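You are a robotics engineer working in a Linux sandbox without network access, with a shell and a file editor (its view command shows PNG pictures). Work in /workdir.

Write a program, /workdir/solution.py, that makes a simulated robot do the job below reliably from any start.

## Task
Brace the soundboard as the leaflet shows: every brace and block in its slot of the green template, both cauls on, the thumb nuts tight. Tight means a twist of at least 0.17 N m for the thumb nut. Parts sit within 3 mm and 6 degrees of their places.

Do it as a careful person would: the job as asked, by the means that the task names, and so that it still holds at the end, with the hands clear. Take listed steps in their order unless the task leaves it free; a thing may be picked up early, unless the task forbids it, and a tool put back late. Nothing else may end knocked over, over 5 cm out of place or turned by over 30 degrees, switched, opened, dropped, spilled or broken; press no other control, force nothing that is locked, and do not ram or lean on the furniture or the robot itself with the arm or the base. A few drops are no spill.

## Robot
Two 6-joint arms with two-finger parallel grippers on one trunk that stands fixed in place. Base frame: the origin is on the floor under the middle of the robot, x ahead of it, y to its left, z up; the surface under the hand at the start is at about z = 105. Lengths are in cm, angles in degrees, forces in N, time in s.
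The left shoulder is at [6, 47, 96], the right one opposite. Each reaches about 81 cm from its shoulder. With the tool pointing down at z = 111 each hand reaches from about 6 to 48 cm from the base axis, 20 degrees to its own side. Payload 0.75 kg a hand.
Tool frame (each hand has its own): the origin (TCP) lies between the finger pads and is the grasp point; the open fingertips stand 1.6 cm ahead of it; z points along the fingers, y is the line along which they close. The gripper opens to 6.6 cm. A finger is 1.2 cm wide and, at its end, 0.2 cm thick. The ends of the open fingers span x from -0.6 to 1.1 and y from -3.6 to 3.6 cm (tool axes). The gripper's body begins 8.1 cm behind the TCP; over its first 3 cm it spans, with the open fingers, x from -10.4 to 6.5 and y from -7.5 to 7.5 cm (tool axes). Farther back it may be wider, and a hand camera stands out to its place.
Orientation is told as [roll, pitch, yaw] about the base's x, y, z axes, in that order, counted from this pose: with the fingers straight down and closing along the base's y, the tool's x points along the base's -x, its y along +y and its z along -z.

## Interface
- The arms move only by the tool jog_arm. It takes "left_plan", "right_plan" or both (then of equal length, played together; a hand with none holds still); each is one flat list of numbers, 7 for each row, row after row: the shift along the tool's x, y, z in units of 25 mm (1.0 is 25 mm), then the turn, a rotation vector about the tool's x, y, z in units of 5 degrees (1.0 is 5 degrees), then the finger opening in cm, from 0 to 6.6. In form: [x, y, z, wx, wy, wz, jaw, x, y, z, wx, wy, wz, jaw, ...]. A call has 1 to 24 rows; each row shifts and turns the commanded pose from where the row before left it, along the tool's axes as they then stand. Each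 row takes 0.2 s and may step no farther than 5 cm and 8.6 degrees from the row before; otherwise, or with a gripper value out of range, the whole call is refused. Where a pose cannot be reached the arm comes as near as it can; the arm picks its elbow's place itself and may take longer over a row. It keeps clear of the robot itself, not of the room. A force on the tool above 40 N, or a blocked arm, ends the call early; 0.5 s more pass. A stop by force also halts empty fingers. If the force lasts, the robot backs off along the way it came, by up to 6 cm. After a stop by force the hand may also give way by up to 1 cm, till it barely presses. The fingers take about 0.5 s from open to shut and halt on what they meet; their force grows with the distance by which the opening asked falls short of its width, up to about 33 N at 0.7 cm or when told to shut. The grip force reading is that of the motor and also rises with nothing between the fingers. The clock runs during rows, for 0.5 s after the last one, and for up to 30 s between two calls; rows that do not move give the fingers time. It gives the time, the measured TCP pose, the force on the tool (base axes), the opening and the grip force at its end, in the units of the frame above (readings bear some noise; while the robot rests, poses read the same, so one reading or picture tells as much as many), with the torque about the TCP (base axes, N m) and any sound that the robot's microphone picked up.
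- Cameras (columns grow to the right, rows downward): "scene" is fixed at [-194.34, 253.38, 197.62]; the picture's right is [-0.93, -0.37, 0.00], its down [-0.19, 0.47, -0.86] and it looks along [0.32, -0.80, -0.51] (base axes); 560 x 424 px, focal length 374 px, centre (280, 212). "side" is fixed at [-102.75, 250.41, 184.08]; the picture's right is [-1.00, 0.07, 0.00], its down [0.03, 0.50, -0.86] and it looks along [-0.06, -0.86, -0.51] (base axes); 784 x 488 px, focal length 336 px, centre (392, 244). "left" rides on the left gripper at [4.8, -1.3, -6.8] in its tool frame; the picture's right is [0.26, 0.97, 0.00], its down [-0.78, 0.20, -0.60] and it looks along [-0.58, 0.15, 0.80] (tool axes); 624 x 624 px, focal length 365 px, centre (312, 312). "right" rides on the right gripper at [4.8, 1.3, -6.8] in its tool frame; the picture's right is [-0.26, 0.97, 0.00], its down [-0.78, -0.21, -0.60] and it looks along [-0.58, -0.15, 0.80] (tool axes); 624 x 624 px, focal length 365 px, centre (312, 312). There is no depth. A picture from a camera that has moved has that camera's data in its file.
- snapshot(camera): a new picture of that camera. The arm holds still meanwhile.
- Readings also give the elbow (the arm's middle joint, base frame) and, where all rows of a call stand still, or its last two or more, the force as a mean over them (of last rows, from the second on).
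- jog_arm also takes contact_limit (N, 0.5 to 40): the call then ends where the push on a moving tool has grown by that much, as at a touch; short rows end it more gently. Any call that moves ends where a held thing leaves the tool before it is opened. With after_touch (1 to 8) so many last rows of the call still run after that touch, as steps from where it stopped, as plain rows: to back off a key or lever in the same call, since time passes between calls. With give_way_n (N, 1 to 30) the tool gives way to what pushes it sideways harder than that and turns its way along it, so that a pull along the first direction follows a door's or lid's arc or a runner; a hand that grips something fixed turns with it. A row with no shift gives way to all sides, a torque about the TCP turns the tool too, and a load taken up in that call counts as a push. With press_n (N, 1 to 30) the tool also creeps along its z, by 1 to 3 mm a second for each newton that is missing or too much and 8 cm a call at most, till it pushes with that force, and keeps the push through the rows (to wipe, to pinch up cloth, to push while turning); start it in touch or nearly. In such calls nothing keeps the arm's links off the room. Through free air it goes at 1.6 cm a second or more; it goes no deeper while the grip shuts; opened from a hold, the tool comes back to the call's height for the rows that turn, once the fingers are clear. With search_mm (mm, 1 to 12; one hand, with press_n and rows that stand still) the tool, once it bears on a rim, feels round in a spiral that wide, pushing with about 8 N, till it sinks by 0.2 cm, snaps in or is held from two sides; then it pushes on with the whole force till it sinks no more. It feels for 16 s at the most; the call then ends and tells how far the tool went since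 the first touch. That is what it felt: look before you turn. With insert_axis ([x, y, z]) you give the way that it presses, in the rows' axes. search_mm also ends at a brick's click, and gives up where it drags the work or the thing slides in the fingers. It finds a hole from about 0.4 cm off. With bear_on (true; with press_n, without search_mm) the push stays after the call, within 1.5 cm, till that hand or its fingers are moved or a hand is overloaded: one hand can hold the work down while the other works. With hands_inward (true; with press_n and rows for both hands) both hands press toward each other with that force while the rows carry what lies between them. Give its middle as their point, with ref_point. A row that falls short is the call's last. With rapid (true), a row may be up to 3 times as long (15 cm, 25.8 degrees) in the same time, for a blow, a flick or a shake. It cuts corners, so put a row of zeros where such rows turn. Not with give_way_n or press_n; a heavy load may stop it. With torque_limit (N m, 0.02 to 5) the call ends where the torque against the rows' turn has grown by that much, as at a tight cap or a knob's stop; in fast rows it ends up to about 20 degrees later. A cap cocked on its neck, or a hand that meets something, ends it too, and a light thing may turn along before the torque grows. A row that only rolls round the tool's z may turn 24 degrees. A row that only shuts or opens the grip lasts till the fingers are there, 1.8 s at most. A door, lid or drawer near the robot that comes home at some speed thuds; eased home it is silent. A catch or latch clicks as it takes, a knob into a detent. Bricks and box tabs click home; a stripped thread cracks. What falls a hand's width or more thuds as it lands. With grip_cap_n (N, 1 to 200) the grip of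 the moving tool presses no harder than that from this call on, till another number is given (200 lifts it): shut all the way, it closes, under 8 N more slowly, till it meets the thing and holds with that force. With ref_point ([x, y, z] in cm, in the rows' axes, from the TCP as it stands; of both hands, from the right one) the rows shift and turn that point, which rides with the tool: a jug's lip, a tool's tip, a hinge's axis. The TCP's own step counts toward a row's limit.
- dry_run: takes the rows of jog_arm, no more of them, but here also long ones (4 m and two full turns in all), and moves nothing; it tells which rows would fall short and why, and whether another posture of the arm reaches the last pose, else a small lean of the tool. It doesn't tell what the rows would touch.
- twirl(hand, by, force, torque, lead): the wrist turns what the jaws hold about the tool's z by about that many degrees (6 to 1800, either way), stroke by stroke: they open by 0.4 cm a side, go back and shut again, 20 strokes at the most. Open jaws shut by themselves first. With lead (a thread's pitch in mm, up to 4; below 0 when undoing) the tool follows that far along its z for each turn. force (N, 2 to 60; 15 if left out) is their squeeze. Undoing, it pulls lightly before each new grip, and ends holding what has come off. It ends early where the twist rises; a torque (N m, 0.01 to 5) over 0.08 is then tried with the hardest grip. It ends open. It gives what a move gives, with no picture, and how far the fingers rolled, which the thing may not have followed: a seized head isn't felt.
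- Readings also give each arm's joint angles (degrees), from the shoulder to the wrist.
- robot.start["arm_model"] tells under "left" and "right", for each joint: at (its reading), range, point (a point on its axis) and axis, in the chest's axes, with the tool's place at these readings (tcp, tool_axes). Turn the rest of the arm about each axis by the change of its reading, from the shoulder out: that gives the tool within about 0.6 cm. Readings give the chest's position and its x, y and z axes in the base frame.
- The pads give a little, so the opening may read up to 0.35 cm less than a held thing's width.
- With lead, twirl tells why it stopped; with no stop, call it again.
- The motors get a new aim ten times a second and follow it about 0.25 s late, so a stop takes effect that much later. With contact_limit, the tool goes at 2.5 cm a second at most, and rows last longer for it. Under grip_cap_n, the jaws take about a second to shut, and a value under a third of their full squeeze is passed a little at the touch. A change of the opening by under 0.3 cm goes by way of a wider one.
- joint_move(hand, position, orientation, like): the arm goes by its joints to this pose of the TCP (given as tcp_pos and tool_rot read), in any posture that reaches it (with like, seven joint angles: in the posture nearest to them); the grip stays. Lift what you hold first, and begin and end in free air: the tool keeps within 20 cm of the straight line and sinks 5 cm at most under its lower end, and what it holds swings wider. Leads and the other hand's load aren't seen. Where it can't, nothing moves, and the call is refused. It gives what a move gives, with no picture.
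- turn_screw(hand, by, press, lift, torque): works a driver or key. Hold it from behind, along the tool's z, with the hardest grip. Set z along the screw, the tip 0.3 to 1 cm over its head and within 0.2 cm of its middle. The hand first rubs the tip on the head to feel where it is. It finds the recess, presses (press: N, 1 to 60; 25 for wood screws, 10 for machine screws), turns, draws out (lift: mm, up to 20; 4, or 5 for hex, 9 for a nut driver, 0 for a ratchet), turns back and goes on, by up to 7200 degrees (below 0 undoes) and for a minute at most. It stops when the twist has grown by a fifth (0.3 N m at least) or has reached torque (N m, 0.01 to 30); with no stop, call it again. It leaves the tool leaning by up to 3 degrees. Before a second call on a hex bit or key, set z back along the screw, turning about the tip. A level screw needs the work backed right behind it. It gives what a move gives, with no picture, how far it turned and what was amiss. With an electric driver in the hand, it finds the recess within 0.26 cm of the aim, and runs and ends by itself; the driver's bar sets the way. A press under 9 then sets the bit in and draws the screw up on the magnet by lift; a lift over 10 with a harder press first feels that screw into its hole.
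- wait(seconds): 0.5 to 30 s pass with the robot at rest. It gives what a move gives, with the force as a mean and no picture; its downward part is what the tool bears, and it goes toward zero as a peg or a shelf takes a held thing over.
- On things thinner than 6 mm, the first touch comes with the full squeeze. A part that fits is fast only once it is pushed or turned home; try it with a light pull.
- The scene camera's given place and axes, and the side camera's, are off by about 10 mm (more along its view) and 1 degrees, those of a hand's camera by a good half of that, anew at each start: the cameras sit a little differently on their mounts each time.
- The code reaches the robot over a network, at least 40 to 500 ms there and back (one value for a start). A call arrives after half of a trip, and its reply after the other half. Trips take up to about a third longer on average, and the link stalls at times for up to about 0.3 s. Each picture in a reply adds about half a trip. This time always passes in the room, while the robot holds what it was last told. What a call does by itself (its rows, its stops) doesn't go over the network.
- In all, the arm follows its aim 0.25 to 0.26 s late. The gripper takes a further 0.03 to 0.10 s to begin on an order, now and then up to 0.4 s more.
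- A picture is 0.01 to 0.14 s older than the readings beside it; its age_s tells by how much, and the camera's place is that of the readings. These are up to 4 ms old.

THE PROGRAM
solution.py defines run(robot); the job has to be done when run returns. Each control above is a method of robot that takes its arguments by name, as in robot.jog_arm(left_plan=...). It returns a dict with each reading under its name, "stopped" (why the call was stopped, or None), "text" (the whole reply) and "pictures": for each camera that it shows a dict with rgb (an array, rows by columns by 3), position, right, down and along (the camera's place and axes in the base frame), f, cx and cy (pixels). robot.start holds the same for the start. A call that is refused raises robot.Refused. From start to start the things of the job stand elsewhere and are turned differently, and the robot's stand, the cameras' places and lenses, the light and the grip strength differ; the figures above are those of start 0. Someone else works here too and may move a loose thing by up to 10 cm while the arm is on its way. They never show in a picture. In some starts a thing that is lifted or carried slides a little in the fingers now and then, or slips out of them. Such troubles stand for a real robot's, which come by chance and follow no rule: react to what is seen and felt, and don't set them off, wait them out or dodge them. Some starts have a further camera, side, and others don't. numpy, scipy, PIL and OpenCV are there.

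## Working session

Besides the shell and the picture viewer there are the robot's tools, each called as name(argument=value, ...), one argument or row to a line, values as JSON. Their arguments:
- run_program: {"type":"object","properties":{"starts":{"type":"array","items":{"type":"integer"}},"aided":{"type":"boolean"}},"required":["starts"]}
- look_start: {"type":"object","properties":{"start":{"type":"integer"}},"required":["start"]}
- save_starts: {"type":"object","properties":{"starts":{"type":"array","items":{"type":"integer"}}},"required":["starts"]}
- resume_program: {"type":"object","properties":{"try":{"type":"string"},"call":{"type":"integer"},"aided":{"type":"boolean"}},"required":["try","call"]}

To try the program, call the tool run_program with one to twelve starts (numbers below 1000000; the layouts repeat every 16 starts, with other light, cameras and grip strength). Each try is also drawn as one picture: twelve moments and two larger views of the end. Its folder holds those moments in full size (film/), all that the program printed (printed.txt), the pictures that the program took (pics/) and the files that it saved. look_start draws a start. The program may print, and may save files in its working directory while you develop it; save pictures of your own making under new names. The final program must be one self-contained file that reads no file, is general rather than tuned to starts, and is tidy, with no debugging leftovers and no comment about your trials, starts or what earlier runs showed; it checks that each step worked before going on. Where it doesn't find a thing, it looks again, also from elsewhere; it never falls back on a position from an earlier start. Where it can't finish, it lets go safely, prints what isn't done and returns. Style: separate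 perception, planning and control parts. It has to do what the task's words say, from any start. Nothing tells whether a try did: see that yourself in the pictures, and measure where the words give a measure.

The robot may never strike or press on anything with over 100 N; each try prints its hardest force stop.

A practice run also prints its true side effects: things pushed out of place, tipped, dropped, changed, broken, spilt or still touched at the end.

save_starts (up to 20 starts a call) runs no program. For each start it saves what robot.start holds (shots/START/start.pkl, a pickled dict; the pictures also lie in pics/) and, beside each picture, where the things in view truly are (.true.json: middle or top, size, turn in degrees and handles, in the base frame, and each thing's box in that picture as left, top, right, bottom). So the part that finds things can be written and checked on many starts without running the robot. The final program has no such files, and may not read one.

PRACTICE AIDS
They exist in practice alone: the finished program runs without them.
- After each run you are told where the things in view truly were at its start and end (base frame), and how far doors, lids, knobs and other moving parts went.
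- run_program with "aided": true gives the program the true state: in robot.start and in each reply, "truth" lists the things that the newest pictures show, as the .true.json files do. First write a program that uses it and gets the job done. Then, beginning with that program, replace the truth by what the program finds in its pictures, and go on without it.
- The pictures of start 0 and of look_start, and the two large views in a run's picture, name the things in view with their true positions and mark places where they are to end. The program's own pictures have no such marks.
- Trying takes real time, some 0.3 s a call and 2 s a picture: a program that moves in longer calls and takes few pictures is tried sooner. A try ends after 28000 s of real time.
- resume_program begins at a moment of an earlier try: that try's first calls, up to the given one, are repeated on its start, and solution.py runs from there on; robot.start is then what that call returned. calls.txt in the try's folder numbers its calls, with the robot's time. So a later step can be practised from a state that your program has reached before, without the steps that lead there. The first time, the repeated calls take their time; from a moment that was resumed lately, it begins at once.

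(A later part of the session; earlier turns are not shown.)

```bash
cd /workdir; cat src/a_geometry.py src/b_vision.py
```

```text
"""Braces a guitar soundboard with two arms.

The program has five parts: geometry (shapes and kinematics), perception (what the hand cameras
show), planning (grasps and paths), control (moving the arms) and the job itself.
Lengths are in cm and angles in degrees. Poses are 4 x 4 matrices in the base frame.
"""
import itertools
from dataclasses import dataclass

import cv2
import numpy as np
from scipy.interpolate import CubicSpline
from scipy.ndimage import map_coordinates
from scipy.spatial import ConvexHull
from scipy.spatial.transform import Rotation

# ======================================================================================
# Geometry: poses, solids, the board, the parts and the arms
# ======================================================================================

SIDES = ("left", "right")
SIGN = {"left": 1, "right": -1}
UP = np.array([0.0, 0.0, 1.0])


def other(side):
    return "right" if side == "left" else "left"


def wrap(angle, period=360.0):
    return (angle + period / 2) % period - period / 2


def unit(v):
    return v / np.maximum(np.linalg.norm(v, axis=-1, keepdims=True), 1e-12)


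def rot(axis, angle):
    """Rotation matrices about a coordinate axis, for one angle or an array of them."""
    a = np.radians(angle)
    i, j = (axis + 1) % 3, (axis + 2) % 3
    m = np.zeros(np.shape(a) + (3, 3))
    m[..., axis, axis] = 1
    m[..., i, i] = m[..., j, j] = np.cos(a)
    m[..., j, i] = np.sin(a)
    m[..., i, j] = -np.sin(a)
    return m


def turn(vector):
    return Rotation.from_rotvec(vector, degrees=True).as_matrix()


def turn_vector(matrix):
    return Rotation.from_matrix(matrix).as_rotvec(degrees=True)


def pose(position=(0, 0, 0), rotation=np.eye(3)):
    t = np.zeros(np.broadcast_shapes(np.shape(position)[:-1], np.shape(rotation)[:-2]) + (4, 4))
    t[..., :3, :3], t[..., :3, 3], t[..., 3, 3] = rotation, position, 1
    return t


def flat_pose(x, y, z, yaw):
    return pose((x, y, z), rot(2, yaw))


def inverse(t):
    r = np.swapaxes(t[..., :3, :3], -1, -2)
    return pose(-(r @ t[..., :3, 3:])[..., 0], r)


def carry(t, points):
    return np.asarray(points) @ t[:3, :3].T + t[:3, 3]


def carry_all(poses, points):
    return points @ np.swapaxes(poses[..., :3, :3], -1, -2) + poses[..., None, :3, 3]


def shifted(t, shift):
    """The pose moved along the base's axes."""
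    return pose(t[..., :3, 3] + shift, t[..., :3, :3])


def nudged(t, step):
    """The pose shifted by step[:3] and turned by step[3:], in its own axes."""
    return t @ pose(step[..., :3], turn(step[..., 3:]))


def difference(a, b):
    """The step that nudges pose a onto pose b."""
    d = inverse(a) @ b
    return np.concatenate([d[..., :3, 3], turn_vector(d[..., :3, :3])], axis=-1)


def blend(a, b, share):
    share = np.asarray(share, float)[..., None]
    return nudged(a, share * difference(a, b))


def yaw_of(t):
    return np.degrees(np.arctan2(t[1, 0], t[0, 0]))


def tilt_of(t):
    return np.degrees(np.arccos(np.clip(t[2, 2], -1, 1)))


def laid_flat(t, height):
    return flat_pose(*t[:2, 3], height, yaw_of(t))


class Solid:
    """A convex body, given by its corners."""

    def __init__(self, corners, planes=None):
        self.corners = np.asarray(corners, float)
        self.planes = np.unique(ConvexHull(self.corners).equations.round(6), axis=0) if planes is None else planes

    def moved(self, t):
        normals = self.planes[:, :3] @ t[:3, :3].T
        return Solid(carry(t, self.corners), np.c_[normals, self.planes[:, 3] - normals @ t[:3, 3]])

    def clearance(self, points):
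        """A lower bound of each point's distance; negative inside."""
        return (points @ self.planes[:, :3].T + self.planes[:, 3]).max(axis=-1)

    def hides(self, eye, points, margin=0.0):
        """Which points lie behind the body, as seen from the eye."""
        start = self.planes[:, :3] @ eye + self.planes[:, 3] - margin
        rate = (points - eye) @ self.planes[:, :3].T
        rate[np.abs(rate) < 1e-9] = 1e-9
        at = -start / rate
        enter = np.where(rate < 0, at, 0).max(axis=-1)
        leave = np.where(rate > 0, at, 1).min(axis=-1)
        return np.maximum(enter, 0) < np.minimum(leave, 1)


def box(x, y, z):
    return Solid(list(itertools.product(x, y, z)))


def cylinder(radius, bottom, top, centre=(0, 0), facets=24):
    a = np.linspace(0, 2 * np.pi, facets, endpoint=False)
    return Solid([(centre[0] + radius * np.cos(b), centre[1] + radius * np.sin(b), z) for b in a for z in (bottom, top)])


# --- The arms ---------------------------------------------------------------------------

TOOL_DOWN = np.diag([-1.0, 1.0, -1.0])
FLANGE = np.array([[0.0, 0, 1], [0, 1, 0], [-1, 0, 0]])
UPPER_ARM = np.array([6.0, 0.0, 30.0])
FOREARM, HAND = 30.0, 20.0
JOINT_LOW = np.array([-175.0, -104, 13, -175, -105, -175])
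JOINT_HIGH = np.array([175.0, 70, 178, 175, 126, 175])
PAD_X, TIP_Z = 0.315, 1.6


def shoulder(side):
    return np.array([6.0, 47.0 * SIGN[side], 96.0])


def arm_chain(side, q):
    """Elbow, wrist and tool pose for joint angles q (..., 6)."""
    s = SIGN[side]
    upper = rot(2, -s * q[..., 0]) @ rot(1, q[..., 1])
    elbow = shoulder(side) + upper @ UPPER_ARM
    fore = upper @ rot(1, q[..., 2] - 90)
    wrist = elbow + FOREARM * fore[..., 0]
    hand = fore @ rot(0, -s * q[..., 3]) @ rot(1, q[..., 4]) @ rot(0, -s * q[..., 5])
    return elbow, wrist, pose(wrist + HAND * hand[..., 0], hand @ FLANGE)


def forward(side, q):
    return arm_chain(side, q)[2]


def backward(side, t):
    """Joint angles for tool poses, and how much farther the wrist could still reach."""
    s = SIGN[side]
    wrist = t[..., :3, 3] - HAND * t[..., :3, 2] - shoulder(side)
    upper, crook = np.linalg.norm(UPPER_ARM), np.arctan2(UPPER_ARM[0], UPPER_ARM[2])
    distance = np.linalg.norm(wrist, axis=-1)
    bend = np.arccos(np.clip((distance ** 2 - upper ** 2 - FOREARM ** 2) / (2 * upper * FOREARM), -1, 1))
    lean = (np.arctan2(np.hypot(wrist[..., 0], wrist[..., 1]), wrist[..., 2])
            - np.arctan2(FOREARM * np.sin(bend), upper + FOREARM * np.cos(bend)))
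    heading = np.arctan2(wrist[..., 1], wrist[..., 0])
    fore = rot(2, np.degrees(heading)) @ rot(1, np.degrees(lean + bend) - 90)
    m = np.swapaxes(fore, -1, -2) @ t[..., :3, :3] @ FLANGE.T
    q = [-s * heading, lean - crook, bend + crook, -s * np.arctan2(m[..., 1, 0], -m[..., 2, 0]),
         np.arccos(np.clip(m[..., 0, 0], -1, 1)), -s * np.arctan2(m[..., 0, 1], m[..., 0, 2])]
    return np.degrees(np.stack(q, axis=-1)), upper + FOREARM - distance


def jacobian(side, q):
    """How the tool moves (shift, turn; its own axes) for one degree of each joint."""
    return difference(forward(side, q), forward(side, q + 0.01 * np.eye(6))).T / 0.01


def tool_pose(position, yaw=0.0, lean=0.0, roll=0.0):
    """Fingers down, then leaning outward along the yaw direction."""
    return pose(position, rot(2, yaw) @ rot(1, -np.asarray(lean)) @ rot(0, roll) @ TOOL_DOWN)


def camera_mount(side):
    s = SIGN[side]
    axes = np.array([[0.2568 * s, 0.9665, 0], [-0.7749, 0.2060 * s, -0.5975], [-0.5776, 0.1532 * s, 0.8019]])
    return pose((4.775, -1.275 * s, -6.76), Rotation.from_matrix(axes.T).as_matrix())


FINGER_WEDGE = Solid([(0.805, 0, 1.6), (-0.175, 0, 1.6), (0.805, 0.177, 1.6), (-0.175, 0.177, 1.6),
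                      (1.45, 0.5, -3.4), (-1.93, 0.5, -3.4), (1.83, 2.38, -3.4), (-1.93, 2.38, -3.4)])
FINGER_ROOT = Solid([(x, y, z) for y in (0.5, 3.0) for x, z in
                     ((1.8, -3.3), (3.0, -4.2), (3.6, -5.5), (3.6, -8.2), (-3.2, -8.2), (-1.95, -3.3))])


def finger_solids(gap, shape=FINGER_WEDGE):
    """Both fingers in the tool's axes."""
    return [shape.moved(pose((0, s * gap / 2, 0), np.diag([1.0, s, 1.0]))) for s in (1, -1)]


# --- The board and the parts ---------------------------------------------------------------

TABLE_Z, BOARD_Z, FLOOR_Z, TEMPLATE_Z = 80.0, 82.0, 82.35, 82.7
COLLAR_Z, STUD_TOP_Z = 83.92, 86.5
STUDS = [(-13.8, -2.0), (13.8, -2.0), (-13.8, -14.2), (13.8, -14.2)]
SOUND_HOLE = (0.0, -9.0, 3.58)
OUTLINE_RADII = [20.28, 20.32, 20.40, 20.53, 20.68, 20.79, 20.81, 20.71, 20.45, 20.08, 19.57, 18.96, 18.23,
                 17.41, 16.53, 15.59, 14.63, 13.66, 12.80, 12.12, 11.65, 11.42, 11.41, 11.66, 12.27, 13.47,
                 15.29, 17.15, 18.65, 19.77, 20.57, 21.08, 21.33, 21.42, 21.40, 21.34, 21.30]
SLOT_PLAY = (0.16, 0.10)


@dataclass(eq=False)
class Kind:
    """A kind of part. Its own frame lies in the middle of its foot, x along its length, towards its notch."""
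    name: str
    family: str
    size: tuple
    count: int = 1
    notch: float = 0.0

    def __post_init__(self):
        length, width, height = self.size
        self.profile = [(-length / 2, height), (length / 2, height)]
        if self.family == "brace":
            flat = length / 2 - min(3.5, 0.22 * length)
            self.profile = [(-length / 2, 0.6 * height), (-flat, height), (flat, height), (length / 2, 0.6 * height)]
        section = self.profile + [(length / 2, 0), (-length / 2, 0)]
        self.solid = Solid([(x, y, z) for y in (-width / 2, width / 2) for x, z in section])
        if self.family == "nut":
            self.solid = Solid(np.vstack([cylinder(*c).corners for c in ((0.7, 0, height), (1.22, 0.55, 1.3), (1.15, 1, height))]))

    def height_at(self, x):
        return np.interp(x, *zip(*self.profile))


LOWER_CROSS = Kind("lower cross brace", "brace", (27.5, 0.9, 1.6), notch=3.25)
UPPER_CROSS = Kind("upper cross brace", "brace", (25.5, 0.9, 1.6), notch=2.25)
SHOULDER_BAR = Kind("shoulder bar", "brace", (18.5, 0.9, 1.6))
LONG_TONE_BAR = Kind("long tone bar", "brace", (15.0, 0.8, 1.3))
SHORT_TONE_BAR = Kind("short tone bar", "brace", (12.0, 0.8, 1.3))
FINGER_BRACE = Kind("finger brace", "brace", (6.2, 0.8, 1.3), 2)
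SHORT_BRACE = Kind("short brace", "brace", (4.2, 0.8, 1.3), 4)
NECK_BLOCK = Kind("neck block", "block", (5.5, 3.0, 6.0))
TAIL_BLOCK = Kind("tail block", "block", (5.0, 1.8, 6.5))
CAUL = Kind("caul", "caul", (31.0, 2.2, 1.4), 2)
NUT = Kind("thumb nut", "nut", (2.5, 2.5, 1.4), 4)
KINDS = [LOWER_CROSS, UPPER_CROSS, SHOULDER_BAR, LONG_TONE_BAR, SHORT_TONE_BAR, FINGER_BRACE, SHORT_BRACE,
         NECK_BLOCK, TAIL_BLOCK, CAUL, NUT]

# The slots in the board's frame: kind, x, y and direction.
SLOTS = [(LOWER_CROSS, -2.298, 0.298, -45), (UPPER_CROSS, 1.591, -0.409, -135),
         (LONG_TONE_BAR, -1.39, 8.795, -21), (SHORT_TONE_BAR, 2.205, 12.29, -21), (SHOULDER_BAR, 0, -14.2, 0),
         (FINGER_BRACE, 6.364, -2, -45), (FINGER_BRACE, -6.364, -2, 45),
         (SHORT_BRACE, 9.19, 2.243, -45), (SHORT_BRACE, -9.19, 2.243, 45),
         (SHORT_BRACE, 5, -11, 90), (SHORT_BRACE, -5, -11, 90),
         (NECK_BLOCK, 0, -18.3, 0), (TAIL_BLOCK, 0, 17.9, 0)]

# Every place that takes a part, in the leaflet's order: the slots, then the cauls, then the nuts.
PLACES = ([(kind, flat_pose(x, y, FLOOR_Z, yaw)) for kind, x, y, yaw in SLOTS]
          + [(CAUL, flat_pose(0, y, COLLAR_Z, 0)) for _, y in STUDS[::2]]
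          + [(NUT, flat_pose(x, y, COLLAR_Z + CAUL.size[2], 0)) for x, y in STUDS])


def template_outline(step=1.5):
    """Points on the template's outer edge, and their outward normals."""
    radius = CubicSpline(np.linspace(0, 180, len(OUTLINE_RADII)), OUTLINE_RADII, bc_type="clamped")

    def at(a):
        return np.c_[np.sin(np.radians(a)), np.cos(np.radians(a))] * radius(np.abs(a))[:, None]

    a = np.arange(-180 + step / 2, 180, step)
    along = unit(at(a + 0.01) - at(a - 0.01))
    return at(a), np.c_[-along[:, 1], along[:, 0]]


def template_edges():
    """Points on every edge of the template, normals that point into the green, and slot numbers."""
    points, normals = template_outline()
    points, normals, owner = [points], [-normals], [np.full(len(points), -1)]
    for number, (kind, x, y, yaw) in enumerate(SLOTS):
        play = SLOT_PLAY[::-1] if kind.family == "block" else SLOT_PLAY
        half = (np.array(kind.size[:2]) + play) / 2
        for axis, s in itertools.product((0, 1), (1, -1)):
            span = half[1 - axis] - 0.25
            local = np.zeros((max(3, int(span / 0.2)), 2))
            local[:, axis], local[:, 1 - axis] = s * half[axis], np.linspace(-span, span, len(local))
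            world = local @ rot(2, yaw)[:2, :2].T + (x, y)
            world = world[np.linalg.norm(world - (0, -2), axis=1) > 1.2]
            points.append(world)
            normals.append(np.tile(s * rot(2, yaw)[:2, axis], (len(world), 1)))
            owner.append(np.full(len(world), number))
    return np.vstack(points), np.vstack(normals), np.concatenate(owner)


def on_green(points):
    """Which points, given in the board's frame, lie over the template and not over one of its openings."""
    flat = points[..., :2]
    bearing = np.degrees(np.abs(np.arctan2(flat[..., 0], flat[..., 1])))
    green = np.linalg.norm(flat, axis=-1) < np.interp(bearing, np.linspace(0, 180, len(OUTLINE_RADII)), OUTLINE_RADII)
    green &= np.linalg.norm(flat - SOUND_HOLE[:2], axis=-1) > SOUND_HOLE[2]
    for kind, x, y, yaw in SLOTS:
        green &= (np.abs((flat - (x, y)) @ rot(2, yaw)[:2, :2]) > np.array(kind.size[:2]) / 2 + 0.08).any(axis=-1)
    return green


STUD_SOLIDS = [s for c in STUDS for s in (cylinder(0.75, BOARD_Z, COLLAR_Z, c, 8), cylinder(0.3, COLLAR_Z, STUD_TOP_Z, c, 8))]
BOARD_HALF = 16.8
BOARD_SOLID = box((-BOARD_HALF, BOARD_HALF), (-23.0, 22.0), (TABLE_Z, BOARD_Z))


# ======================================================================================
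# Perception: fitting known shapes to the edges in a picture
# ======================================================================================

class View:
    """One picture of a hand camera, with the arm's state when it was taken."""

    def __init__(self, side, picture, joints, gap):
        self.side, self.joints, self.gap = side, joints, gap
        self.rgb = np.asarray(picture["rgb"])
        self.colours = self.rgb.astype(np.float32)
        self.focal = picture["f"]
        self.centre = np.array([picture["cx"], picture["cy"]])
        self.size = np.array(self.rgb.shape[1::-1])
        self.camera = self.tool = self.near_finger = None
        self.fingers = []

    def locate(self, camera, mount):
        self.camera, self.tool = camera, camera @ inverse(mount)
        self.fingers = [s.moved(self.tool) for shape in (FINGER_WEDGE, FINGER_ROOT) for s in finger_solids(self.gap, shape)]
        if self.near_finger is None:
            r, g, b = self.channels(1.0)
            black = (np.maximum(np.maximum(r, g), b) < 100) & (r < 1.25 * b + 8) & (g < 1.25 * r + 6)
            black = cv2.morphologyEx((black & self.finger_mask(0.4)).astype(np.uint8), cv2.MORPH_OPEN, np.ones((5, 5)))
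            self.near_finger = cv2.dilate(black | self.finger_mask(-0.1, True), np.ones((9, 9)))

    def project(self, points, camera=None):
        camera = self.camera if camera is None else camera
        local = (points - camera[:3, 3]) @ camera[:3, :3]
< truncated lines 363-390 >
...n solids], axis=0)
        return cv2.resize(hidden.reshape(rows.shape).astype(np.uint8), tuple(self.size), interpolation=cv2.INTER_NEAREST) > 0

    def channels(self, blur=0.0):
        return cv2.split(cv2.GaussianBlur(self.colours, (0, 0), blur) if blur else self.colours)

    def silhouette(self, solid):
        mask = np.zeros(self.rgb.shape[:2], np.uint8)
        corners = np.round((np.clip(self.project(solid.corners), -3000, 3000) - 0.5) * 8).astype(np.int32)
        return cv2.fillConvexPoly(mask, cv2.convexHull(corners), 1, shift=3) > 0

    def green(self):
        r, g, b = self.channels(1.0)
        return (g > 1.2 * r + 4) & (g > 0.92 * b)


def sample(image, pixels):
    if image.ndim == 3:
        return np.stack([sample(image[..., c], pixels) for c in range(3)], axis=-1)
    return map_coordinates(image, [pixels[..., 1] - 0.5, pixels[..., 0] - 0.5], order=1, mode="nearest")


def find_steps(image, pixels, normals, reach):
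    """Along each normal, where the image falls (or its colour changes) most steeply, and by how much per pixel."""
    offsets = np.arange(-np.ceil(reach) - 1.5, np.ceil(reach) + 1.51, 0.5)
    profile = sample(image, pixels[:, None] + normals[:, None] * offsets[:, None])
    fall = profile[:, :-2] - profile[:, 2:]
    fall = (fall[:, :-2] + 2 * fall[:, 1:-1] + fall[:, 2:]) / 4
    fall = np.linalg.norm(fall, axis=2) if image.ndim == 3 else fall
    offsets = offsets[2:-2]
    best = (fall * (1 - 0.3 * (offsets / (reach + 1)) ** 2))[:, 1:-1].argmax(axis=1) + 1
    a, b, c = (fall[np.arange(len(best)), best + k] for k in (-1, 0, 1))
    found = offsets[best] + 0.25 * np.clip((a - c) / np.minimum(a - 2 * b + c, -1e-6), -1, 1)
    return pixels + normals * found[:, None], np.where((b >= a) & (b >= c), b, 0)


def outline_points(view, corners, spacing, camera=None, wanted=None):
    """Points on the outline of a convex body as the camera sees it, with outward normals in the picture."""
    pixels = view.project(corners, camera)
    ring = cv2.convexHull(pixels.astype(np.float32), returnPoints=False)[:, 0]
    points, normals = [np.zeros((0, 3))], [np.zeros((0, 2))]
    for i, j in zip(ring, np.roll(ring, -1)):
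        edge = pixels[j] - pixels[i]
        length = np.linalg.norm(edge)
        if length < 2 or (wanted and not wanted(i, j)):
            continue
        normal = np.array([edge[1], -edge[0]]) / length
        normal *= np.sign(normal @ (pixels[i] - pixels[ring].mean(axis=0)))
        count = int(np.clip(max(length / spacing, min(3, length / 3)), 1, 80))
        inset = min(0.5, 2.0 / length)
        share = inset + (1 - 2 * inset) * (np.arange(count) + 0.5) / count
        points.append(corners[i] + share[:, None] * (corners[j] - corners[i]))
        normals.append(np.tile(normal, (count, 1)))
    return np.vstack(points), np.vstack(normals)


def robust_fit(misfit, start, scale, prior=None, rounds=4):
    """Least squares that shrugs off outliers. The prior is an information matrix about zero.

    Gives the values, the information that the data hold about them, and the final misfits.
    """
    x = np.array(start, float)
    prior = 1e-6 * np.eye(len(x)) if prior is None else prior
    for _ in range(rounds):
        r = misfit(x)
        slope = np.array([misfit(x + 1e-3 * e) - r for e in np.eye(len(x))]).T / 1e-3
        weight = 1 / (1 + (r / scale) ** 2) / scale ** 2
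        information = slope.T @ (slope * weight[:, None])
        x -= np.linalg.solve(information + prior, slope.T @ (r * weight) + prior @ x)
    return x, information, misfit(x)


def prior_of(*spreads):
    return np.diag(1.0 / np.square(np.hstack(spreads)))


TEMPLATE_EDGES = template_edges()
MAP_SCALE, MAP_HALF = 10, 45


def outline_distance_map():
    """Distance to the template's outer edge on a grid in the board's frame; negative inside."""
    inside = np.zeros((2 * MAP_HALF * MAP_SCALE,) * 2, np.uint8)
    cv2.fillPoly(inside, [np.round((template_outline()[0] + MAP_HALF) * MAP_SCALE - 0.5).astype(np.int32)], 1)
    return (cv2.distanceTransform(1 - inside, cv2.DIST_L2, 5) - cv2.distanceTransform(inside, cv2.DIST_L2, 5)) / MAP_SCALE


OUTLINE_DISTANCE = outline_distance_map()


def green_patches(view):
    """The large green areas of a picture, with their slots closed, and where the fingers are."""
    r, g, b = view.channels(1.0)
    green = view.green()
    dark = cv2.morphologyEx(((np.maximum(r, b) < 80) & ~green).astype(np.uint8), cv2.MORPH_OPEN, np.ones((11, 11)))
    fingers = cv2.dilate(dark & view.finger_mask(1.2), np.ones((15, 15))) > 0
    solid = cv2.morphologyEx((green & ~fingers).astype(np.uint8), cv2.MORPH_OPEN, np.ones((5, 5)))
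    count, labels, stats, _ = cv2.connectedComponentsWithStats(solid)
    areas = stats[1:, cv2.CC_STAT_AREA]
    large = np.isin(labels, 1 + np.flatnonzero(areas > max(1500, 0.1 * areas.max(initial=0))))
    return cv2.morphologyEx(large.astype(np.uint8), cv2.MORPH_CLOSE, np.ones((15, 15))), fingers


def spot_board(view):
    """A rough pose of the board from the green in one picture, or None."""
    patches, fingers = green_patches(view)
    rows, columns = np.mgrid[8:view.size[1]:16, 8:view.size[0]:16].reshape(2, -1)
    ground = view.on_plane(np.c_[columns, rows], TEMPLATE_Z)[:, :2]
    usable = ~fingers[rows, columns] & (np.linalg.norm(ground - (55, 0), axis=1) < 50)
    ground, green = ground[usable], patches[rows, columns][usable] > 0
    if green.sum() < 40:
        return None
    best, steps = (-np.inf, None), np.arange(-14, 14.1, 2.0)
    places = ground[green].mean(axis=0) + np.array(list(itertools.product(steps, steps)))
    for yaw in range(-180, 180, 10):
        local = (ground - places[:, None]) @ rot(2, yaw)[:2, :2]
        depth = np.clip(sample(OUTLINE_DISTANCE, (local + MAP_HALF) * MAP_SCALE), -2, 2)
        score = (depth * np.where(green, -1, 1)).mean(axis=1)
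        if score.max() > best[0]:
            best = score.max(), flat_pose(*places[score.argmax()], 0, yaw)
    return best[1]


def align_outline(view, camera, prior):
    """Brings the camera (in the board's frame) near its true pose by the green's outer edge."""
    patches, fingers = green_patches(view)
    contours = cv2.findContours(patches, cv2.RETR_EXTERNAL, cv2.CHAIN_APPROX_NONE)[0]
    if not contours:
        return camera
    pixels = np.vstack(contours)[::4, 0]
    near_finger = cv2.dilate(fingers.astype(np.uint8), np.ones((9, 9)))[pixels[:, 1], pixels[:, 0]] > 0
    pixels = pixels[view.in_frame(pixels, 10) & ~near_finger] + 0.5
    if len(pixels) < 30:
        return camera

    def misfit(step):
        ground = view.on_plane(pixels, TEMPLATE_Z, nudged(camera, step))
        return sample(OUTLINE_DISTANCE, (ground[:, :2] + MAP_HALF) * MAP_SCALE)

    step = np.zeros(6)
    for scale in (2.0, 1.0, 0.5, 0.25):
        step = robust_fit(misfit, step, scale, prior * 10, 5)[0]
    return nudged(camera, step)


@dataclass
class Sighting:
    """A camera pose measured against the board or against the fingers."""
    side: str
    joints: np.ndarray
    camera: np.ndarray
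    covariance: np.ndarray
    on_board: bool


def fit_camera(view, camera, edges, image, reaches, prior, least):
    """Moves a camera pose till known edges lie on the picture's; edges(camera) gives points and normals."""
    step = np.zeros(6)
    for reach in reaches:
        now = nudged(camera, step)
        points, normals = edges(now)
        if len(points) < least:
            return None
        found, strength = find_steps(image, view.project(points, now), normals, reach)
        clear = strength > 5
        if clear.sum() < least:
            return None
        points, normals, found = points[clear], normals[clear], found[clear]
        step, information, left = robust_fit(
            lambda s: ((view.project(points, nudged(camera, s)) - found) * normals).sum(axis=1),
            step, max(0.4, reach / 5), prior, 3)
    if (np.abs(left) < 0.7).sum() < max(least, 0.6 * len(clear)):
        return None
    return nudged(camera, step), np.linalg.inv(information / 8 + 1e-3 * np.eye(6))


def sight_board(view, board, solids, filled, prior, rough=False):
    """The camera's pose in the board's frame, from the edges of the template."""
    camera = inverse(board) @ view.camera
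    mount = inverse(view.tool) @ view.camera
    if rough:
        camera = align_outline(view, camera, prior)
    flat, inward, owner = TEMPLATE_EDGES
    free = ~np.isin(owner, filled)
    flat, inward = flat[free], np.c_[inward[free], np.zeros(free.sum())]
    fingers = [s.moved(inverse(view.camera)) for s in view.fingers]
    solids = [s.moved(inverse(board)) for s in solids] + STUD_SOLIDS

    def edges(now):
        wall_seen = ((now[:2, 3] - flat) * inward[:, :2]).sum(axis=1) < 0
        points = np.c_[flat, np.where(wall_seen, FLOOR_Z, TEMPLATE_Z)]
        pixels = view.project(points, now)
        along = view.project(points + 0.05 * np.cross(UP, inward), now) - pixels
        normals = unit(np.c_[-along[:, 1], along[:, 0]])
        across = ((view.project(points + 0.5 * inward, now) - pixels) * normals).sum(axis=1)
        sight = unit(points - now[:3, 3])
        hidden_width = (TEMPLATE_Z - FLOOR_Z) * np.abs((sight * inward).sum(axis=1) / sight[:, 2])
        use = view.in_frame(pixels, 8) & (np.abs(across) > 2.5) & (hidden_width < 0.6)
        for solid in solids + [s.moved(now) for s in fingers]:
            use[use] = ~solid.hides(now[:3, 3], points[use], 0.2)
        return points[use], (normals * np.sign(across)[:, None])[use]

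    reaches = (14, 9, 6, 4, 2.5, 2) if rough else (7, 4, 2.5, 2)
    fit = fit_camera(view, camera, edges, view.channels()[0], reaches, prior, 40)
    return fit and Sighting(view.side, view.joints, *fit, True)


def sight_fingers(view, mount, rough=False):
    """The camera's pose in the tool's frame, from the outlines of the empty fingers."""
    def edges(now):
        found = [outline_points(view, s.corners, 8, now, lambda i, j: min(i, j) < 4) for s in finger_solids(view.gap)]
        points, normals = (np.vstack(x) for x in zip(*found))
        use = (points[:, 2] > -1.9) & view.in_frame(view.project(points, now), 8)
        return points[use], -normals[use]

    brightness = 60 * np.log(view.rgb.max(axis=2).astype(np.float32) + 25)
    if rough:
        shifts = np.array(list(itertools.product(np.arange(-1.8, 1.81, 0.3), repeat=3)))
        smooth = cv2.GaussianBlur(np.minimum(brightness, 300), (0, 0), 4)
        points, normals = edges(mount)
        pixels = view.project(points - shifts[:, None], mount)
        contrast = sample(smooth, pixels - 8 * normals) - sample(smooth, pixels + 8 * normals)
        mount = shifted(mount, shifts[np.clip(contrast, -30, 30).mean(axis=1).argmax()])
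    reaches = (20, 12, 8, 5, 3, 2) if rough else (5, 3, 2)
    fit = fit_camera(view, mount, edges, brightness, reaches, prior_of([0.8] * 3, [0.5] * 3), 25)
    return fit and Sighting(view.side, view.joints, *fit, False)


class Calibration:
    """Where the hands, their cameras and the board truly are.

    Each arm has six joint offsets, a shift of its base and six errors of its camera's mount.
    """
    SPREAD = np.array([1, 1, 1, 4, 4, 4] + [1.0] * 3 + [0.6] * 6)
    BOARD_NOISE = np.diag(np.square([0.03] * 3 + [0.05] * 3))
    FINGER_NOISE = np.diag(np.square([0.03] * 3 + [0.15, 0.15, 0.08]))

    def __init__(self):
        self.values = np.zeros(33)
        self.covariance = np.diag(np.concatenate([self.SPREAD, self.SPREAD, [10, 10, 15]]) ** 2)
        self.before = self.values, self.covariance
        self.board_guess = np.eye(4)
        self.sightings = []
        self.nominal_mounts = {side: camera_mount(side) for side in SIDES}

    def loosen_board(self, shift, angle, guess=None):
        """The board may have moved by about so much: earlier sightings no longer pin it down."""
        if guess is not None:
            step = inverse(self.board_guess) @ guess
            self.values = np.r_[self.values[:30], step[:2, 3], yaw_of(step)]
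        self.covariance = self.covariance + np.diag(np.r_[np.zeros(30), shift, shift, angle] ** 2)
        self.before, self.sightings = (self.values, self.covariance), []

    def errors(self, side, values=None):
        values = self.values if values is None else values
        return values[:15] if side == "left" else values[15:30]

    def board(self, values=None):
        x, y, yaw = (self.values if values is None else values)[30:]
        return self.board_guess @ flat_pose(x, y, 0, yaw)

    def mount(self, side, values=None):
        return nudged(self.nominal_mounts[side], self.errors(side, values)[9:])

    def tool(self, side, joints, values=None):
        errors = self.errors(side, values)
        return shifted(forward(side, joints + errors[:6]), errors[6:9])

    def camera(self, side, joints, values=None):
        return self.tool(side, joints, values) @ self.mount(side, values)

    def joints_for(self, side, tool):
        """The readings at which the tool truly has this pose, and the reach that is left."""
        errors = self.errors(side)
        joints, spare = backward(side, shifted(tool, -errors[6:9]))
        return joints - errors[:6], spare

    def camera_prior(self, side, joints):
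        """Information about the camera's pose against the board before a new picture is used."""
        def seen(values):
            return inverse(self.board(values)) @ self.camera(side, joints, values)

        slope = difference(seen(self.values), np.array([seen(self.values + 1e-3 * e) for e in np.eye(33)])).T / 1e-3
        return np.linalg.inv(slope @ self.covariance @ slope.T + 25 * self.BOARD_NOISE)

    def add(self, sighting):
        self.sightings.append(sighting)
        groups = []
        for side, on_board in itertools.product(SIDES, (True, False)):
            own = [s for s in self.sightings if s.side == side and s.on_board == on_board]
            if own:
                noise = self.BOARD_NOISE if on_board else self.FINGER_NOISE
                whiten = np.linalg.inv(np.linalg.cholesky(np.array([s.covariance + noise for s in own])))
                groups.append((side, on_board, np.array([s.joints for s in own]), np.array([s.camera for s in own]), whiten))

        def misfit(values):
            parts = []
            for side, on_board, joints, cameras, whiten in groups:
                model = inverse(self.board(values)) @ self.camera(side, joints, values) if on_board else self.mount(side, values)
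                parts.append((whiten @ difference(cameras, model)[..., None]).ravel())
            return np.concatenate(parts)

        centre, prior = self.before[0], np.linalg.inv(self.before[1])
        step = robust_fit(lambda v: misfit(centre + v) / 30, self.values - centre, 1.0, prior / 900, 2)[0]
        step, information, _ = robust_fit(lambda v: misfit(centre + v) / 2.5, step, 1.0, prior / 6.25, 3)
        self.values, self.covariance = centre + step, np.linalg.inv(6.25 * information + prior)
```

```bash
cd /workdir; sed -n 28,62p src/b_vision.py; cat src/c_parts.py
```

```text
    def project(self, points, camera=None):
        camera = self.camera if camera is None else camera
        local = (points - camera[:3, 3]) @ camera[:3, :3]
        return self.centre + self.focal * local[..., :2] / np.maximum(local[..., 2:], 0.05)

    def rays(self, pixels, camera=None):
        camera = self.camera if camera is None else camera
        flat = (np.asarray(pixels) - self.centre) / self.focal
        return np.concatenate([flat, np.ones_like(flat[..., :1])], axis=-1) @ camera[:3, :3].T

    def on_plane(self, pixels, height, camera=None):
        camera = self.camera if camera is None else camera
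        rays = self.rays(pixels, camera)
        return camera[:3, 3] + rays * (height - camera[2, 3]) / np.minimum(rays[..., 2:], -0.02)

    def in_frame(self, pixels, border=3):
        return ((pixels > border) & (pixels < self.size - border)).all(axis=-1)

    def sees(self, points, solids=(), margin=0.12):
        """Which points are in the picture and hidden neither by the fingers nor by the solids."""
        pixels = self.project(points)
        seen = self.in_frame(pixels) & (sample(self.near_finger, pixels) == 0)
        for solid in solids:
            seen[seen] = ~solid.hides(self.camera[:3, 3], points[seen], margin)
        return seen

    def finger_mask(self, margin=0.15, tips_only=False, cell=4):
        columns, rows = np.meshgrid(*(np.arange(cell / 2, n, cell) for n in self.size))
        far = self.camera[:3, 3] + 15 * self.rays(np.c_[columns.ravel(), rows.ravel()])
        solids = self.fingers[:2] if tips_only else self.fingers
        hidden = np.any([s.hides(self.camera[:3, 3], far, margin) for s in solids], axis=0)
        return cv2.resize(hidden.reshape(rows.shape).astype(np.uint8), tuple(self.size), interpolation=cv2.INTER_NEAREST) > 0

    def channels(self, blur=0.0):


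# --- The parts ---------------------------------------------------------------------------------

FLAT = (0, 1, 5)
CAUL_HOLE_RADIUS, NUT_HOLE_RADIUS = 0.4, 0.32
NOTCH_HALF = 0.48


@dataclass(eq=False)
class Part:
    kind: Kind
    pose: np.ndarray
    distance: float = np.inf        # from how far its pose was measured
    notch_votes: float = 0.0        # above zero where the notch is seen on the side that the pose says
    slot: int = None                # the number of the place that it has been put in

    @property
    def placed(self):
        return self.slot is not None

    @property
    def on_bench(self):
        return self.pose[2, 3] < BOARD_Z - 0.5

    @property
    def solid(self):
        return self.kind.solid.moved(self.pose)

    @property
    def centre(self):
        return carry(self.pose, (0, 0, self.kind.size[2] / 2))


def part_lines(kind):
    """A part's edges: both ends, the normals of the faces that meet there, and the rise of the face above a foot edge."""
    length, width, height = kind.size
    lines = []

    def circle(x, radius, z):
        spokes = np.array([(np.cos(a), np.sin(a), 0) for a in np.linspace(0, 2 * np.pi, 33 if radius > 1 else 17)])
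        for a, b in zip(spokes, spokes[1:]):
            face = UP if z == height else unit(a + b)
            lines.append(((x, 0, z) + radius * a, (x, 0, z) + radius * b, face, face, height - z))

    if kind.family == "nut":
        circle(0, 1.16, height)
        circle(0, 1.22, 0.55)
        circle(0, NUT_HOLE_RADIUS, height)
        return [np.array(x, float) for x in zip(*lines)]
    for s in (1, -1):
        y, side, end = s * width / 2, (0, s, 0), (s, 0, 0)
        for (x0, z0), (x1, z1) in zip(kind.profile, kind.profile[1:]):
            lines.append(((x0, y, z0), (x1, y, z1), unit(np.array([z0 - z1, 0, x1 - x0])), side, 0))
        x, z = s * length / 2, kind.profile[0][1]
        lines.append(((x, -width / 2, z), (x, width / 2, z), UP, end, 0))
        lines.append(((-length / 2, y, 0), (length / 2, y, 0), side, side, z))
        lines.append(((x, -width / 2, 0), (x, width / 2, 0), end, end, z))
        if kind.family == "block":
            lines += [((x, t * width / 2, 0), (x, t * width / 2, z), end, (0, t, 0), 0) for t in (1, -1)]
        if kind.family == "caul":
            circle(s * STUDS[1][0], CAUL_HOLE_RADIUS, height)
    return [np.array(x, float) for x in zip(*lines)]


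PART_LINES = {kind: part_lines(kind) for kind in KINDS}


def part_edges(view, kind, at, solids=(), reach=2.0, sunk=False):
    """Points (in the part's frame) on the edges that the view shows, their normals in the picture, and their lines."""
    a, b, first, second, rise = PART_LINES[kind]
    sight = unit(carry(inverse(at), view.camera[:3, 3]) - (a + b) / 2)
    facing = np.maximum((sight * first).sum(axis=1), (sight * second).sum(axis=1)) > 0.05
    size = np.linalg.norm(b - a, axis=1)
    counts = np.where(size < 0.6, 1, np.maximum(size / 0.25, 5).astype(int)) * facing
    line = np.repeat(np.arange(len(a)), counts)
    share = np.concatenate([0.06 + 0.88 * (np.arange(n) + 0.5) / max(n, 1) for n in counts])
    points = a[line] + share[:, None] * (b - a)[line]
    world = carry(at, points)
    pixels = view.project(world)
    along = view.project(carry(at, points + 0.01 * (b - a)[line])) - pixels
    normals = unit(np.c_[-along[:, 1], along[:, 0]])
    face = np.abs(((view.project(world + rise[line, None] * at[:3, 2]) - pixels) * normals).sum(axis=1))
    use = ((rise[line] == 0) | (face > 2 * reach + 2)) & (np.linalg.norm(along, axis=1) > 0.004)
    if sunk:
        use &= points[:, 2] > TEMPLATE_Z - FLOOR_Z + 0.1
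    if kind.notch:
        use &= np.abs(np.abs(points[:, 0]) - kind.notch) > NOTCH_HALF + 0.2
    use[use] = view.sees(world[use], solids)
    return points[use], normals[use], line[use]


@dataclass
class Fit:
    """A part's pose as fitted to pictures, its standard errors (own axes) and the share of its edges that were found."""
    pose: np.ndarray
    errors: np.ndarray
    agreement: float


def stepped(at, freedoms, values):
    step = np.zeros(np.shape(values)[:-1] + (6,))
    step[..., list(freedoms)] = values
    return nudged(at, step)


def fit_part(kind, guess, views, solids=(), freedoms=FLAT, spread=(0.5, 0.5, 0.5, 5, 5, 5), reaches=(4, 2.5, 2), sunk=False):
    """Moves a part that is already within a few pixels onto the edges in the pictures."""
    prior = prior_of(np.array(spread)[list(freedoms)])
    values = np.zeros(len(freedoms))
    for reach in reaches:
        now = stepped(guess, freedoms, values)
        matches, tried = [], 0
        for view in views:
            points, normals, _ = part_edges(view, kind, now, solids, reach, sunk)
            if len(points):
                found, strength = find_steps(view.colours, view.project(carry(now, points)), normals, reach)
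                matches.append((view, *(x[strength > 5] for x in (points, normals, found))))
                tried += len(points)
        if sum(len(m[1]) for m in matches) < 8:
            return None

        def misfit(x):
            at = stepped(guess, freedoms, x)
            return np.concatenate([((v.project(carry(at, p)) - f) * n).sum(axis=1) for v, p, n, f in matches])

        values, information, left = robust_fit(misfit, values, max(0.6, reach / 4), prior, 3)
    errors = np.zeros(6)
    errors[list(freedoms)] = np.sqrt(np.diag(np.linalg.inv(information / 4 + prior)))
    return Fit(stepped(guess, freedoms, values), errors, (np.abs(left) < 1.2).sum() / tried)


def search_part(kind, guess, view, freedoms, extents, solids=(), sunk=False):
    """The pose, within so much of the guess, whose edges the picture shows most clearly."""
    grid = np.array(list(itertools.product(np.linspace(-1, 1, 9), repeat=len(freedoms))))
    for shrink, blur in ((1.0, 2.5), (0.3, 1.2)):
        points, normals, _ = part_edges(view, kind, guess, solids, 2.0, sunk)
        if len(points) < 8:
            break
        poses = stepped(guess, freedoms, grid * extents * shrink)
        columns, rows = np.moveaxis(np.clip(view.project(carry_all(poses, points)), 0, view.size - 1).astype(int), -1, 0)
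        down, right = np.gradient(cv2.GaussianBlur(view.colours, (0, 0), blur), axis=(0, 1))
        strength = blur * np.linalg.norm(right[rows, columns] * normals[:, :1] + down[rows, columns] * normals[:, 1:], axis=-1)
        score = np.tanh(strength * (view.near_finger[rows, columns] == 0) / 14).mean(axis=1)
        guess = poses[(score * (1 - 0.03 * shrink * (grid ** 2).sum(axis=1))).argmax()]
    return guess


def notch_vote(view, kind, at, solids=()):
    """How much more clearly the notch shows on the side that the pose says than on the other."""
    eye = carry(inverse(at), view.camera[:3, 3])
    contrast = []
    for x in (kind.notch, -kind.notch):
        along = x + np.arange(-2.0, 2.01, 0.1)
        if kind is LOWER_CROSS:
            points = np.c_[along, np.zeros(len(along)), np.full(len(along), kind.size[2])]
        else:
            points = np.c_[along, np.full(len(along), np.sign(eye[1]) * kind.size[1] / 2), np.full(len(along), 0.45)]
            sight = eye - points[len(points) // 2]
            if abs(sight[1]) * view.focal / (sight @ sight) < 1.5:
                return 0.0
        if not view.sees(carry(at, points), solids).all():
            return 0.0
        colours = np.log(sample(view.colours, view.project(carry(at, points))) + 10)
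        inner = np.abs(along - x) < 0.75
        spread = np.linalg.norm(colours - np.median(colours[~inner], axis=0), axis=1)
        contrast.append(np.percentile(spread[inner], 75) - np.percentile(spread[~inner], 60))
    return float(np.clip((contrast[0] - contrast[1]) / 0.2, -1, 1))


def tints(view):
    """Red and blue against green, and the brightness, as logarithms."""
    r, g, b = (np.log(c + 4) for c in view.channels(0.8))
    return np.dstack([r - g, b - g, g])


def bench_samples(view):
    """The tints of pixels that may be the bench."""
    t = tints(view)[::6, ::6].reshape(-1, 3)
    return t[(t[:, 0] > 0.05) & (t[:, 1] < -0.28) & (t[:, 2] > 3.8)]


def bench_tint(samples):
    """The commonest of the tints."""
    centre = np.median(samples, axis=0)
    for width in (0.15, 0.08, 0.05):
        centre = np.median(samples[np.abs(samples[:, 1] - centre[1]) < width], axis=0)
    return centre


class Colouring:
    """A picture sorted by colour, measured against the bench's."""

    def __init__(self, view, bench, solids):
        red, blue, light = np.moveaxis(tints(view) - bench, 2, 0)
        self.view, self.blue, self.light = view, blue, light
        self.hidden = view.finger_mask(0.2)
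        for solid in solids:
            self.hidden |= view.silhouette(solid)
        self.bare = (np.abs(blue) < 0.09) & (np.abs(red) < 0.12) & (light > -0.9) & ~self.hidden
        level = np.median(light[self.bare]) if self.bare.any() else 0.0
        self.light -= level
        on_bench = np.zeros(red.shape, np.uint8)
        area = cv2.morphologyEx(self.bare.astype(np.uint8), cv2.MORPH_OPEN, np.ones((7, 7)))
        if area.any():
            cv2.fillConvexPoly(on_bench, cv2.convexHull(cv2.findNonZero(area)), 1)
        wood = ((blue > 0.1) | (self.light < -0.85)) & (red > np.where(self.light > 0.2, -0.45, -0.25))
        self.hidden |= on_bench == 0
        self.red = cv2.morphologyEx((wood & (red > 0.045) & (self.light > -1.0) | (red > 0.13)).astype(np.uint8),
                                    cv2.MORPH_OPEN, np.ones((5, 5))) > 0
        self.rest = (wood | (blue < -0.12)) & ~(cv2.dilate(self.red.astype(np.uint8), np.ones((5, 5))) > 0)

    def blobs(self):
        """Each patch that may be a part, whether it has the blocks' red, and whether all of its length shows."""
        for mask, red in ((self.red, True), (self.rest, False)):
            cover = (self.hidden | (self.red & (not red))).astype(np.uint8)
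            cover = cv2.dilate(cover, np.ones((9, 9)), borderValue=1)
            mask = cv2.morphologyEx((mask & ~self.hidden).astype(np.uint8), cv2.MORPH_OPEN, np.ones((3, 3)))
            count, labels, stats, _ = cv2.connectedComponentsWithStats(cv2.morphologyEx(mask, cv2.MORPH_CLOSE, np.ones((3, 3))))
            for n in range(1, count):
                if 60 < stats[n, cv2.CC_STAT_AREA] < 90000:
                    pixels = np.argwhere(labels == n)
                    spread = pixels - pixels.mean(axis=0)
                    along = spread @ np.linalg.eigh(spread.T @ spread)[1][:, 1]
                    cut = cover[tuple(pixels.T)] > 0
                    at_end = (along < along.min() + 5) | (along > along.max() - 5) | red
                    yield labels == n, red, (cut & at_end).sum() < 3 + 0.02 * len(pixels) * red and cut.mean() < 0.3


def blob_guesses(colouring, blob, red, floor):
    """The kinds and poses that a patch's size and colour allow."""
    view = colouring.view
    pixels = cv2.findNonZero(blob.astype(np.uint8))[:, 0] + 0.5

    def footprint(height):
        (x, y), (a, b), yaw = cv2.minAreaRect(view.on_plane(pixels, floor + height)[:, :2].astype(np.float32))
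        return x, y, max(a, b), min(a, b), yaw + (90 if b > a else 0)

    if red:
        x, y, length, _, _ = footprint(3.0)
        if 3.5 < length < 22:
            return [(kind, flat_pose(x, y, floor, yaw)) for kind in (NECK_BLOCK, TAIL_BLOCK) for yaw in range(0, 180, 30)]
        return []
    x, y, length, width, yaw = footprint(0.7)
    bright = np.percentile(colouring.light[blob], 85) > 0.12
    brassy = (colouring.blue[blob] < -0.12).mean()
    kinds = [k for k in KINDS if k.family == ("brace" if bright else "caul") and -1.2 < length - k.size[0] < 2.5 and brassy < 0.2]
    if 2 < width and length < 6 and (bright or brassy > 0.2):
        kinds.append(NUT)
    return [(kind, flat_pose(x, y, floor, yaw)) for kind in kinds]


def fit_blob(colouring, blob, kind, guess):
    """Lays a part's outline on a patch's. Gives the pose and the share of their areas that they have in common."""
    view = colouring.view
    image = cv2.GaussianBlur(blob.astype(np.float32) * 100, (0, 0), 1.2)
    scale = view.focal / np.linalg.norm(guess[:3, 3] - view.camera[:3, 3])
    values = np.zeros(3)
    for reach in (1.2, 0.8, 0.5, 0.3) if kind.family == "block" else (0.7, 0.35):
        now = stepped(guess, FLAT, values)
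        points, normals = outline_points(view, kind.solid.moved(now).corners, 4)
        pixels = view.project(points)
        found, strength = find_steps(image, pixels, normals, max(2.0, reach * scale))
        use = (strength > 8) & (sample(colouring.hidden.view(np.uint8), found + 3 * normals) == 0)
        if use.sum() < 6:
            return guess, 0.0
        points, normals, found = carry(inverse(now), points[use]), normals[use], found[use]
        values = robust_fit(lambda x: ((view.project(carry(stepped(guess, FLAT, x), points)) - found) * normals).sum(axis=1),
                            values, max(1.0, reach * scale / 2), prior_of(2, 2, 40), 2)[0]
    at = stepped(guess, FLAT, values)
    shown = view.silhouette(kind.solid.moved(at)) & ~colouring.hidden
    return at, (shown & blob).sum() / (shown | blob).sum()


def spot_parts(colouring, floor=TABLE_Z):
    """The loose parts that a picture shows from end to end."""
    view, parts = colouring.view, []
    for blob, red, whole in colouring.blobs():
        guesses = blob_guesses(colouring, blob, red, floor) if whole else []
        tries = [(*fit_blob(colouring, blob, kind, guess), kind) for kind, guess in guesses]
        at, overlap, kind = max(tries, key=lambda t: t[1], default=(None, 0, None))
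        if overlap > 0.68:
            fit = fit_part(kind, at, [view])
            if fit and fit.agreement > 0.58:
                vote = notch_vote(view, kind, fit.pose) if kind.notch else 0.0
                parts.append(Part(kind, fit.pose, np.linalg.norm(at[:3, 3] - view.camera[:3, 3]), vote))
    return parts
```

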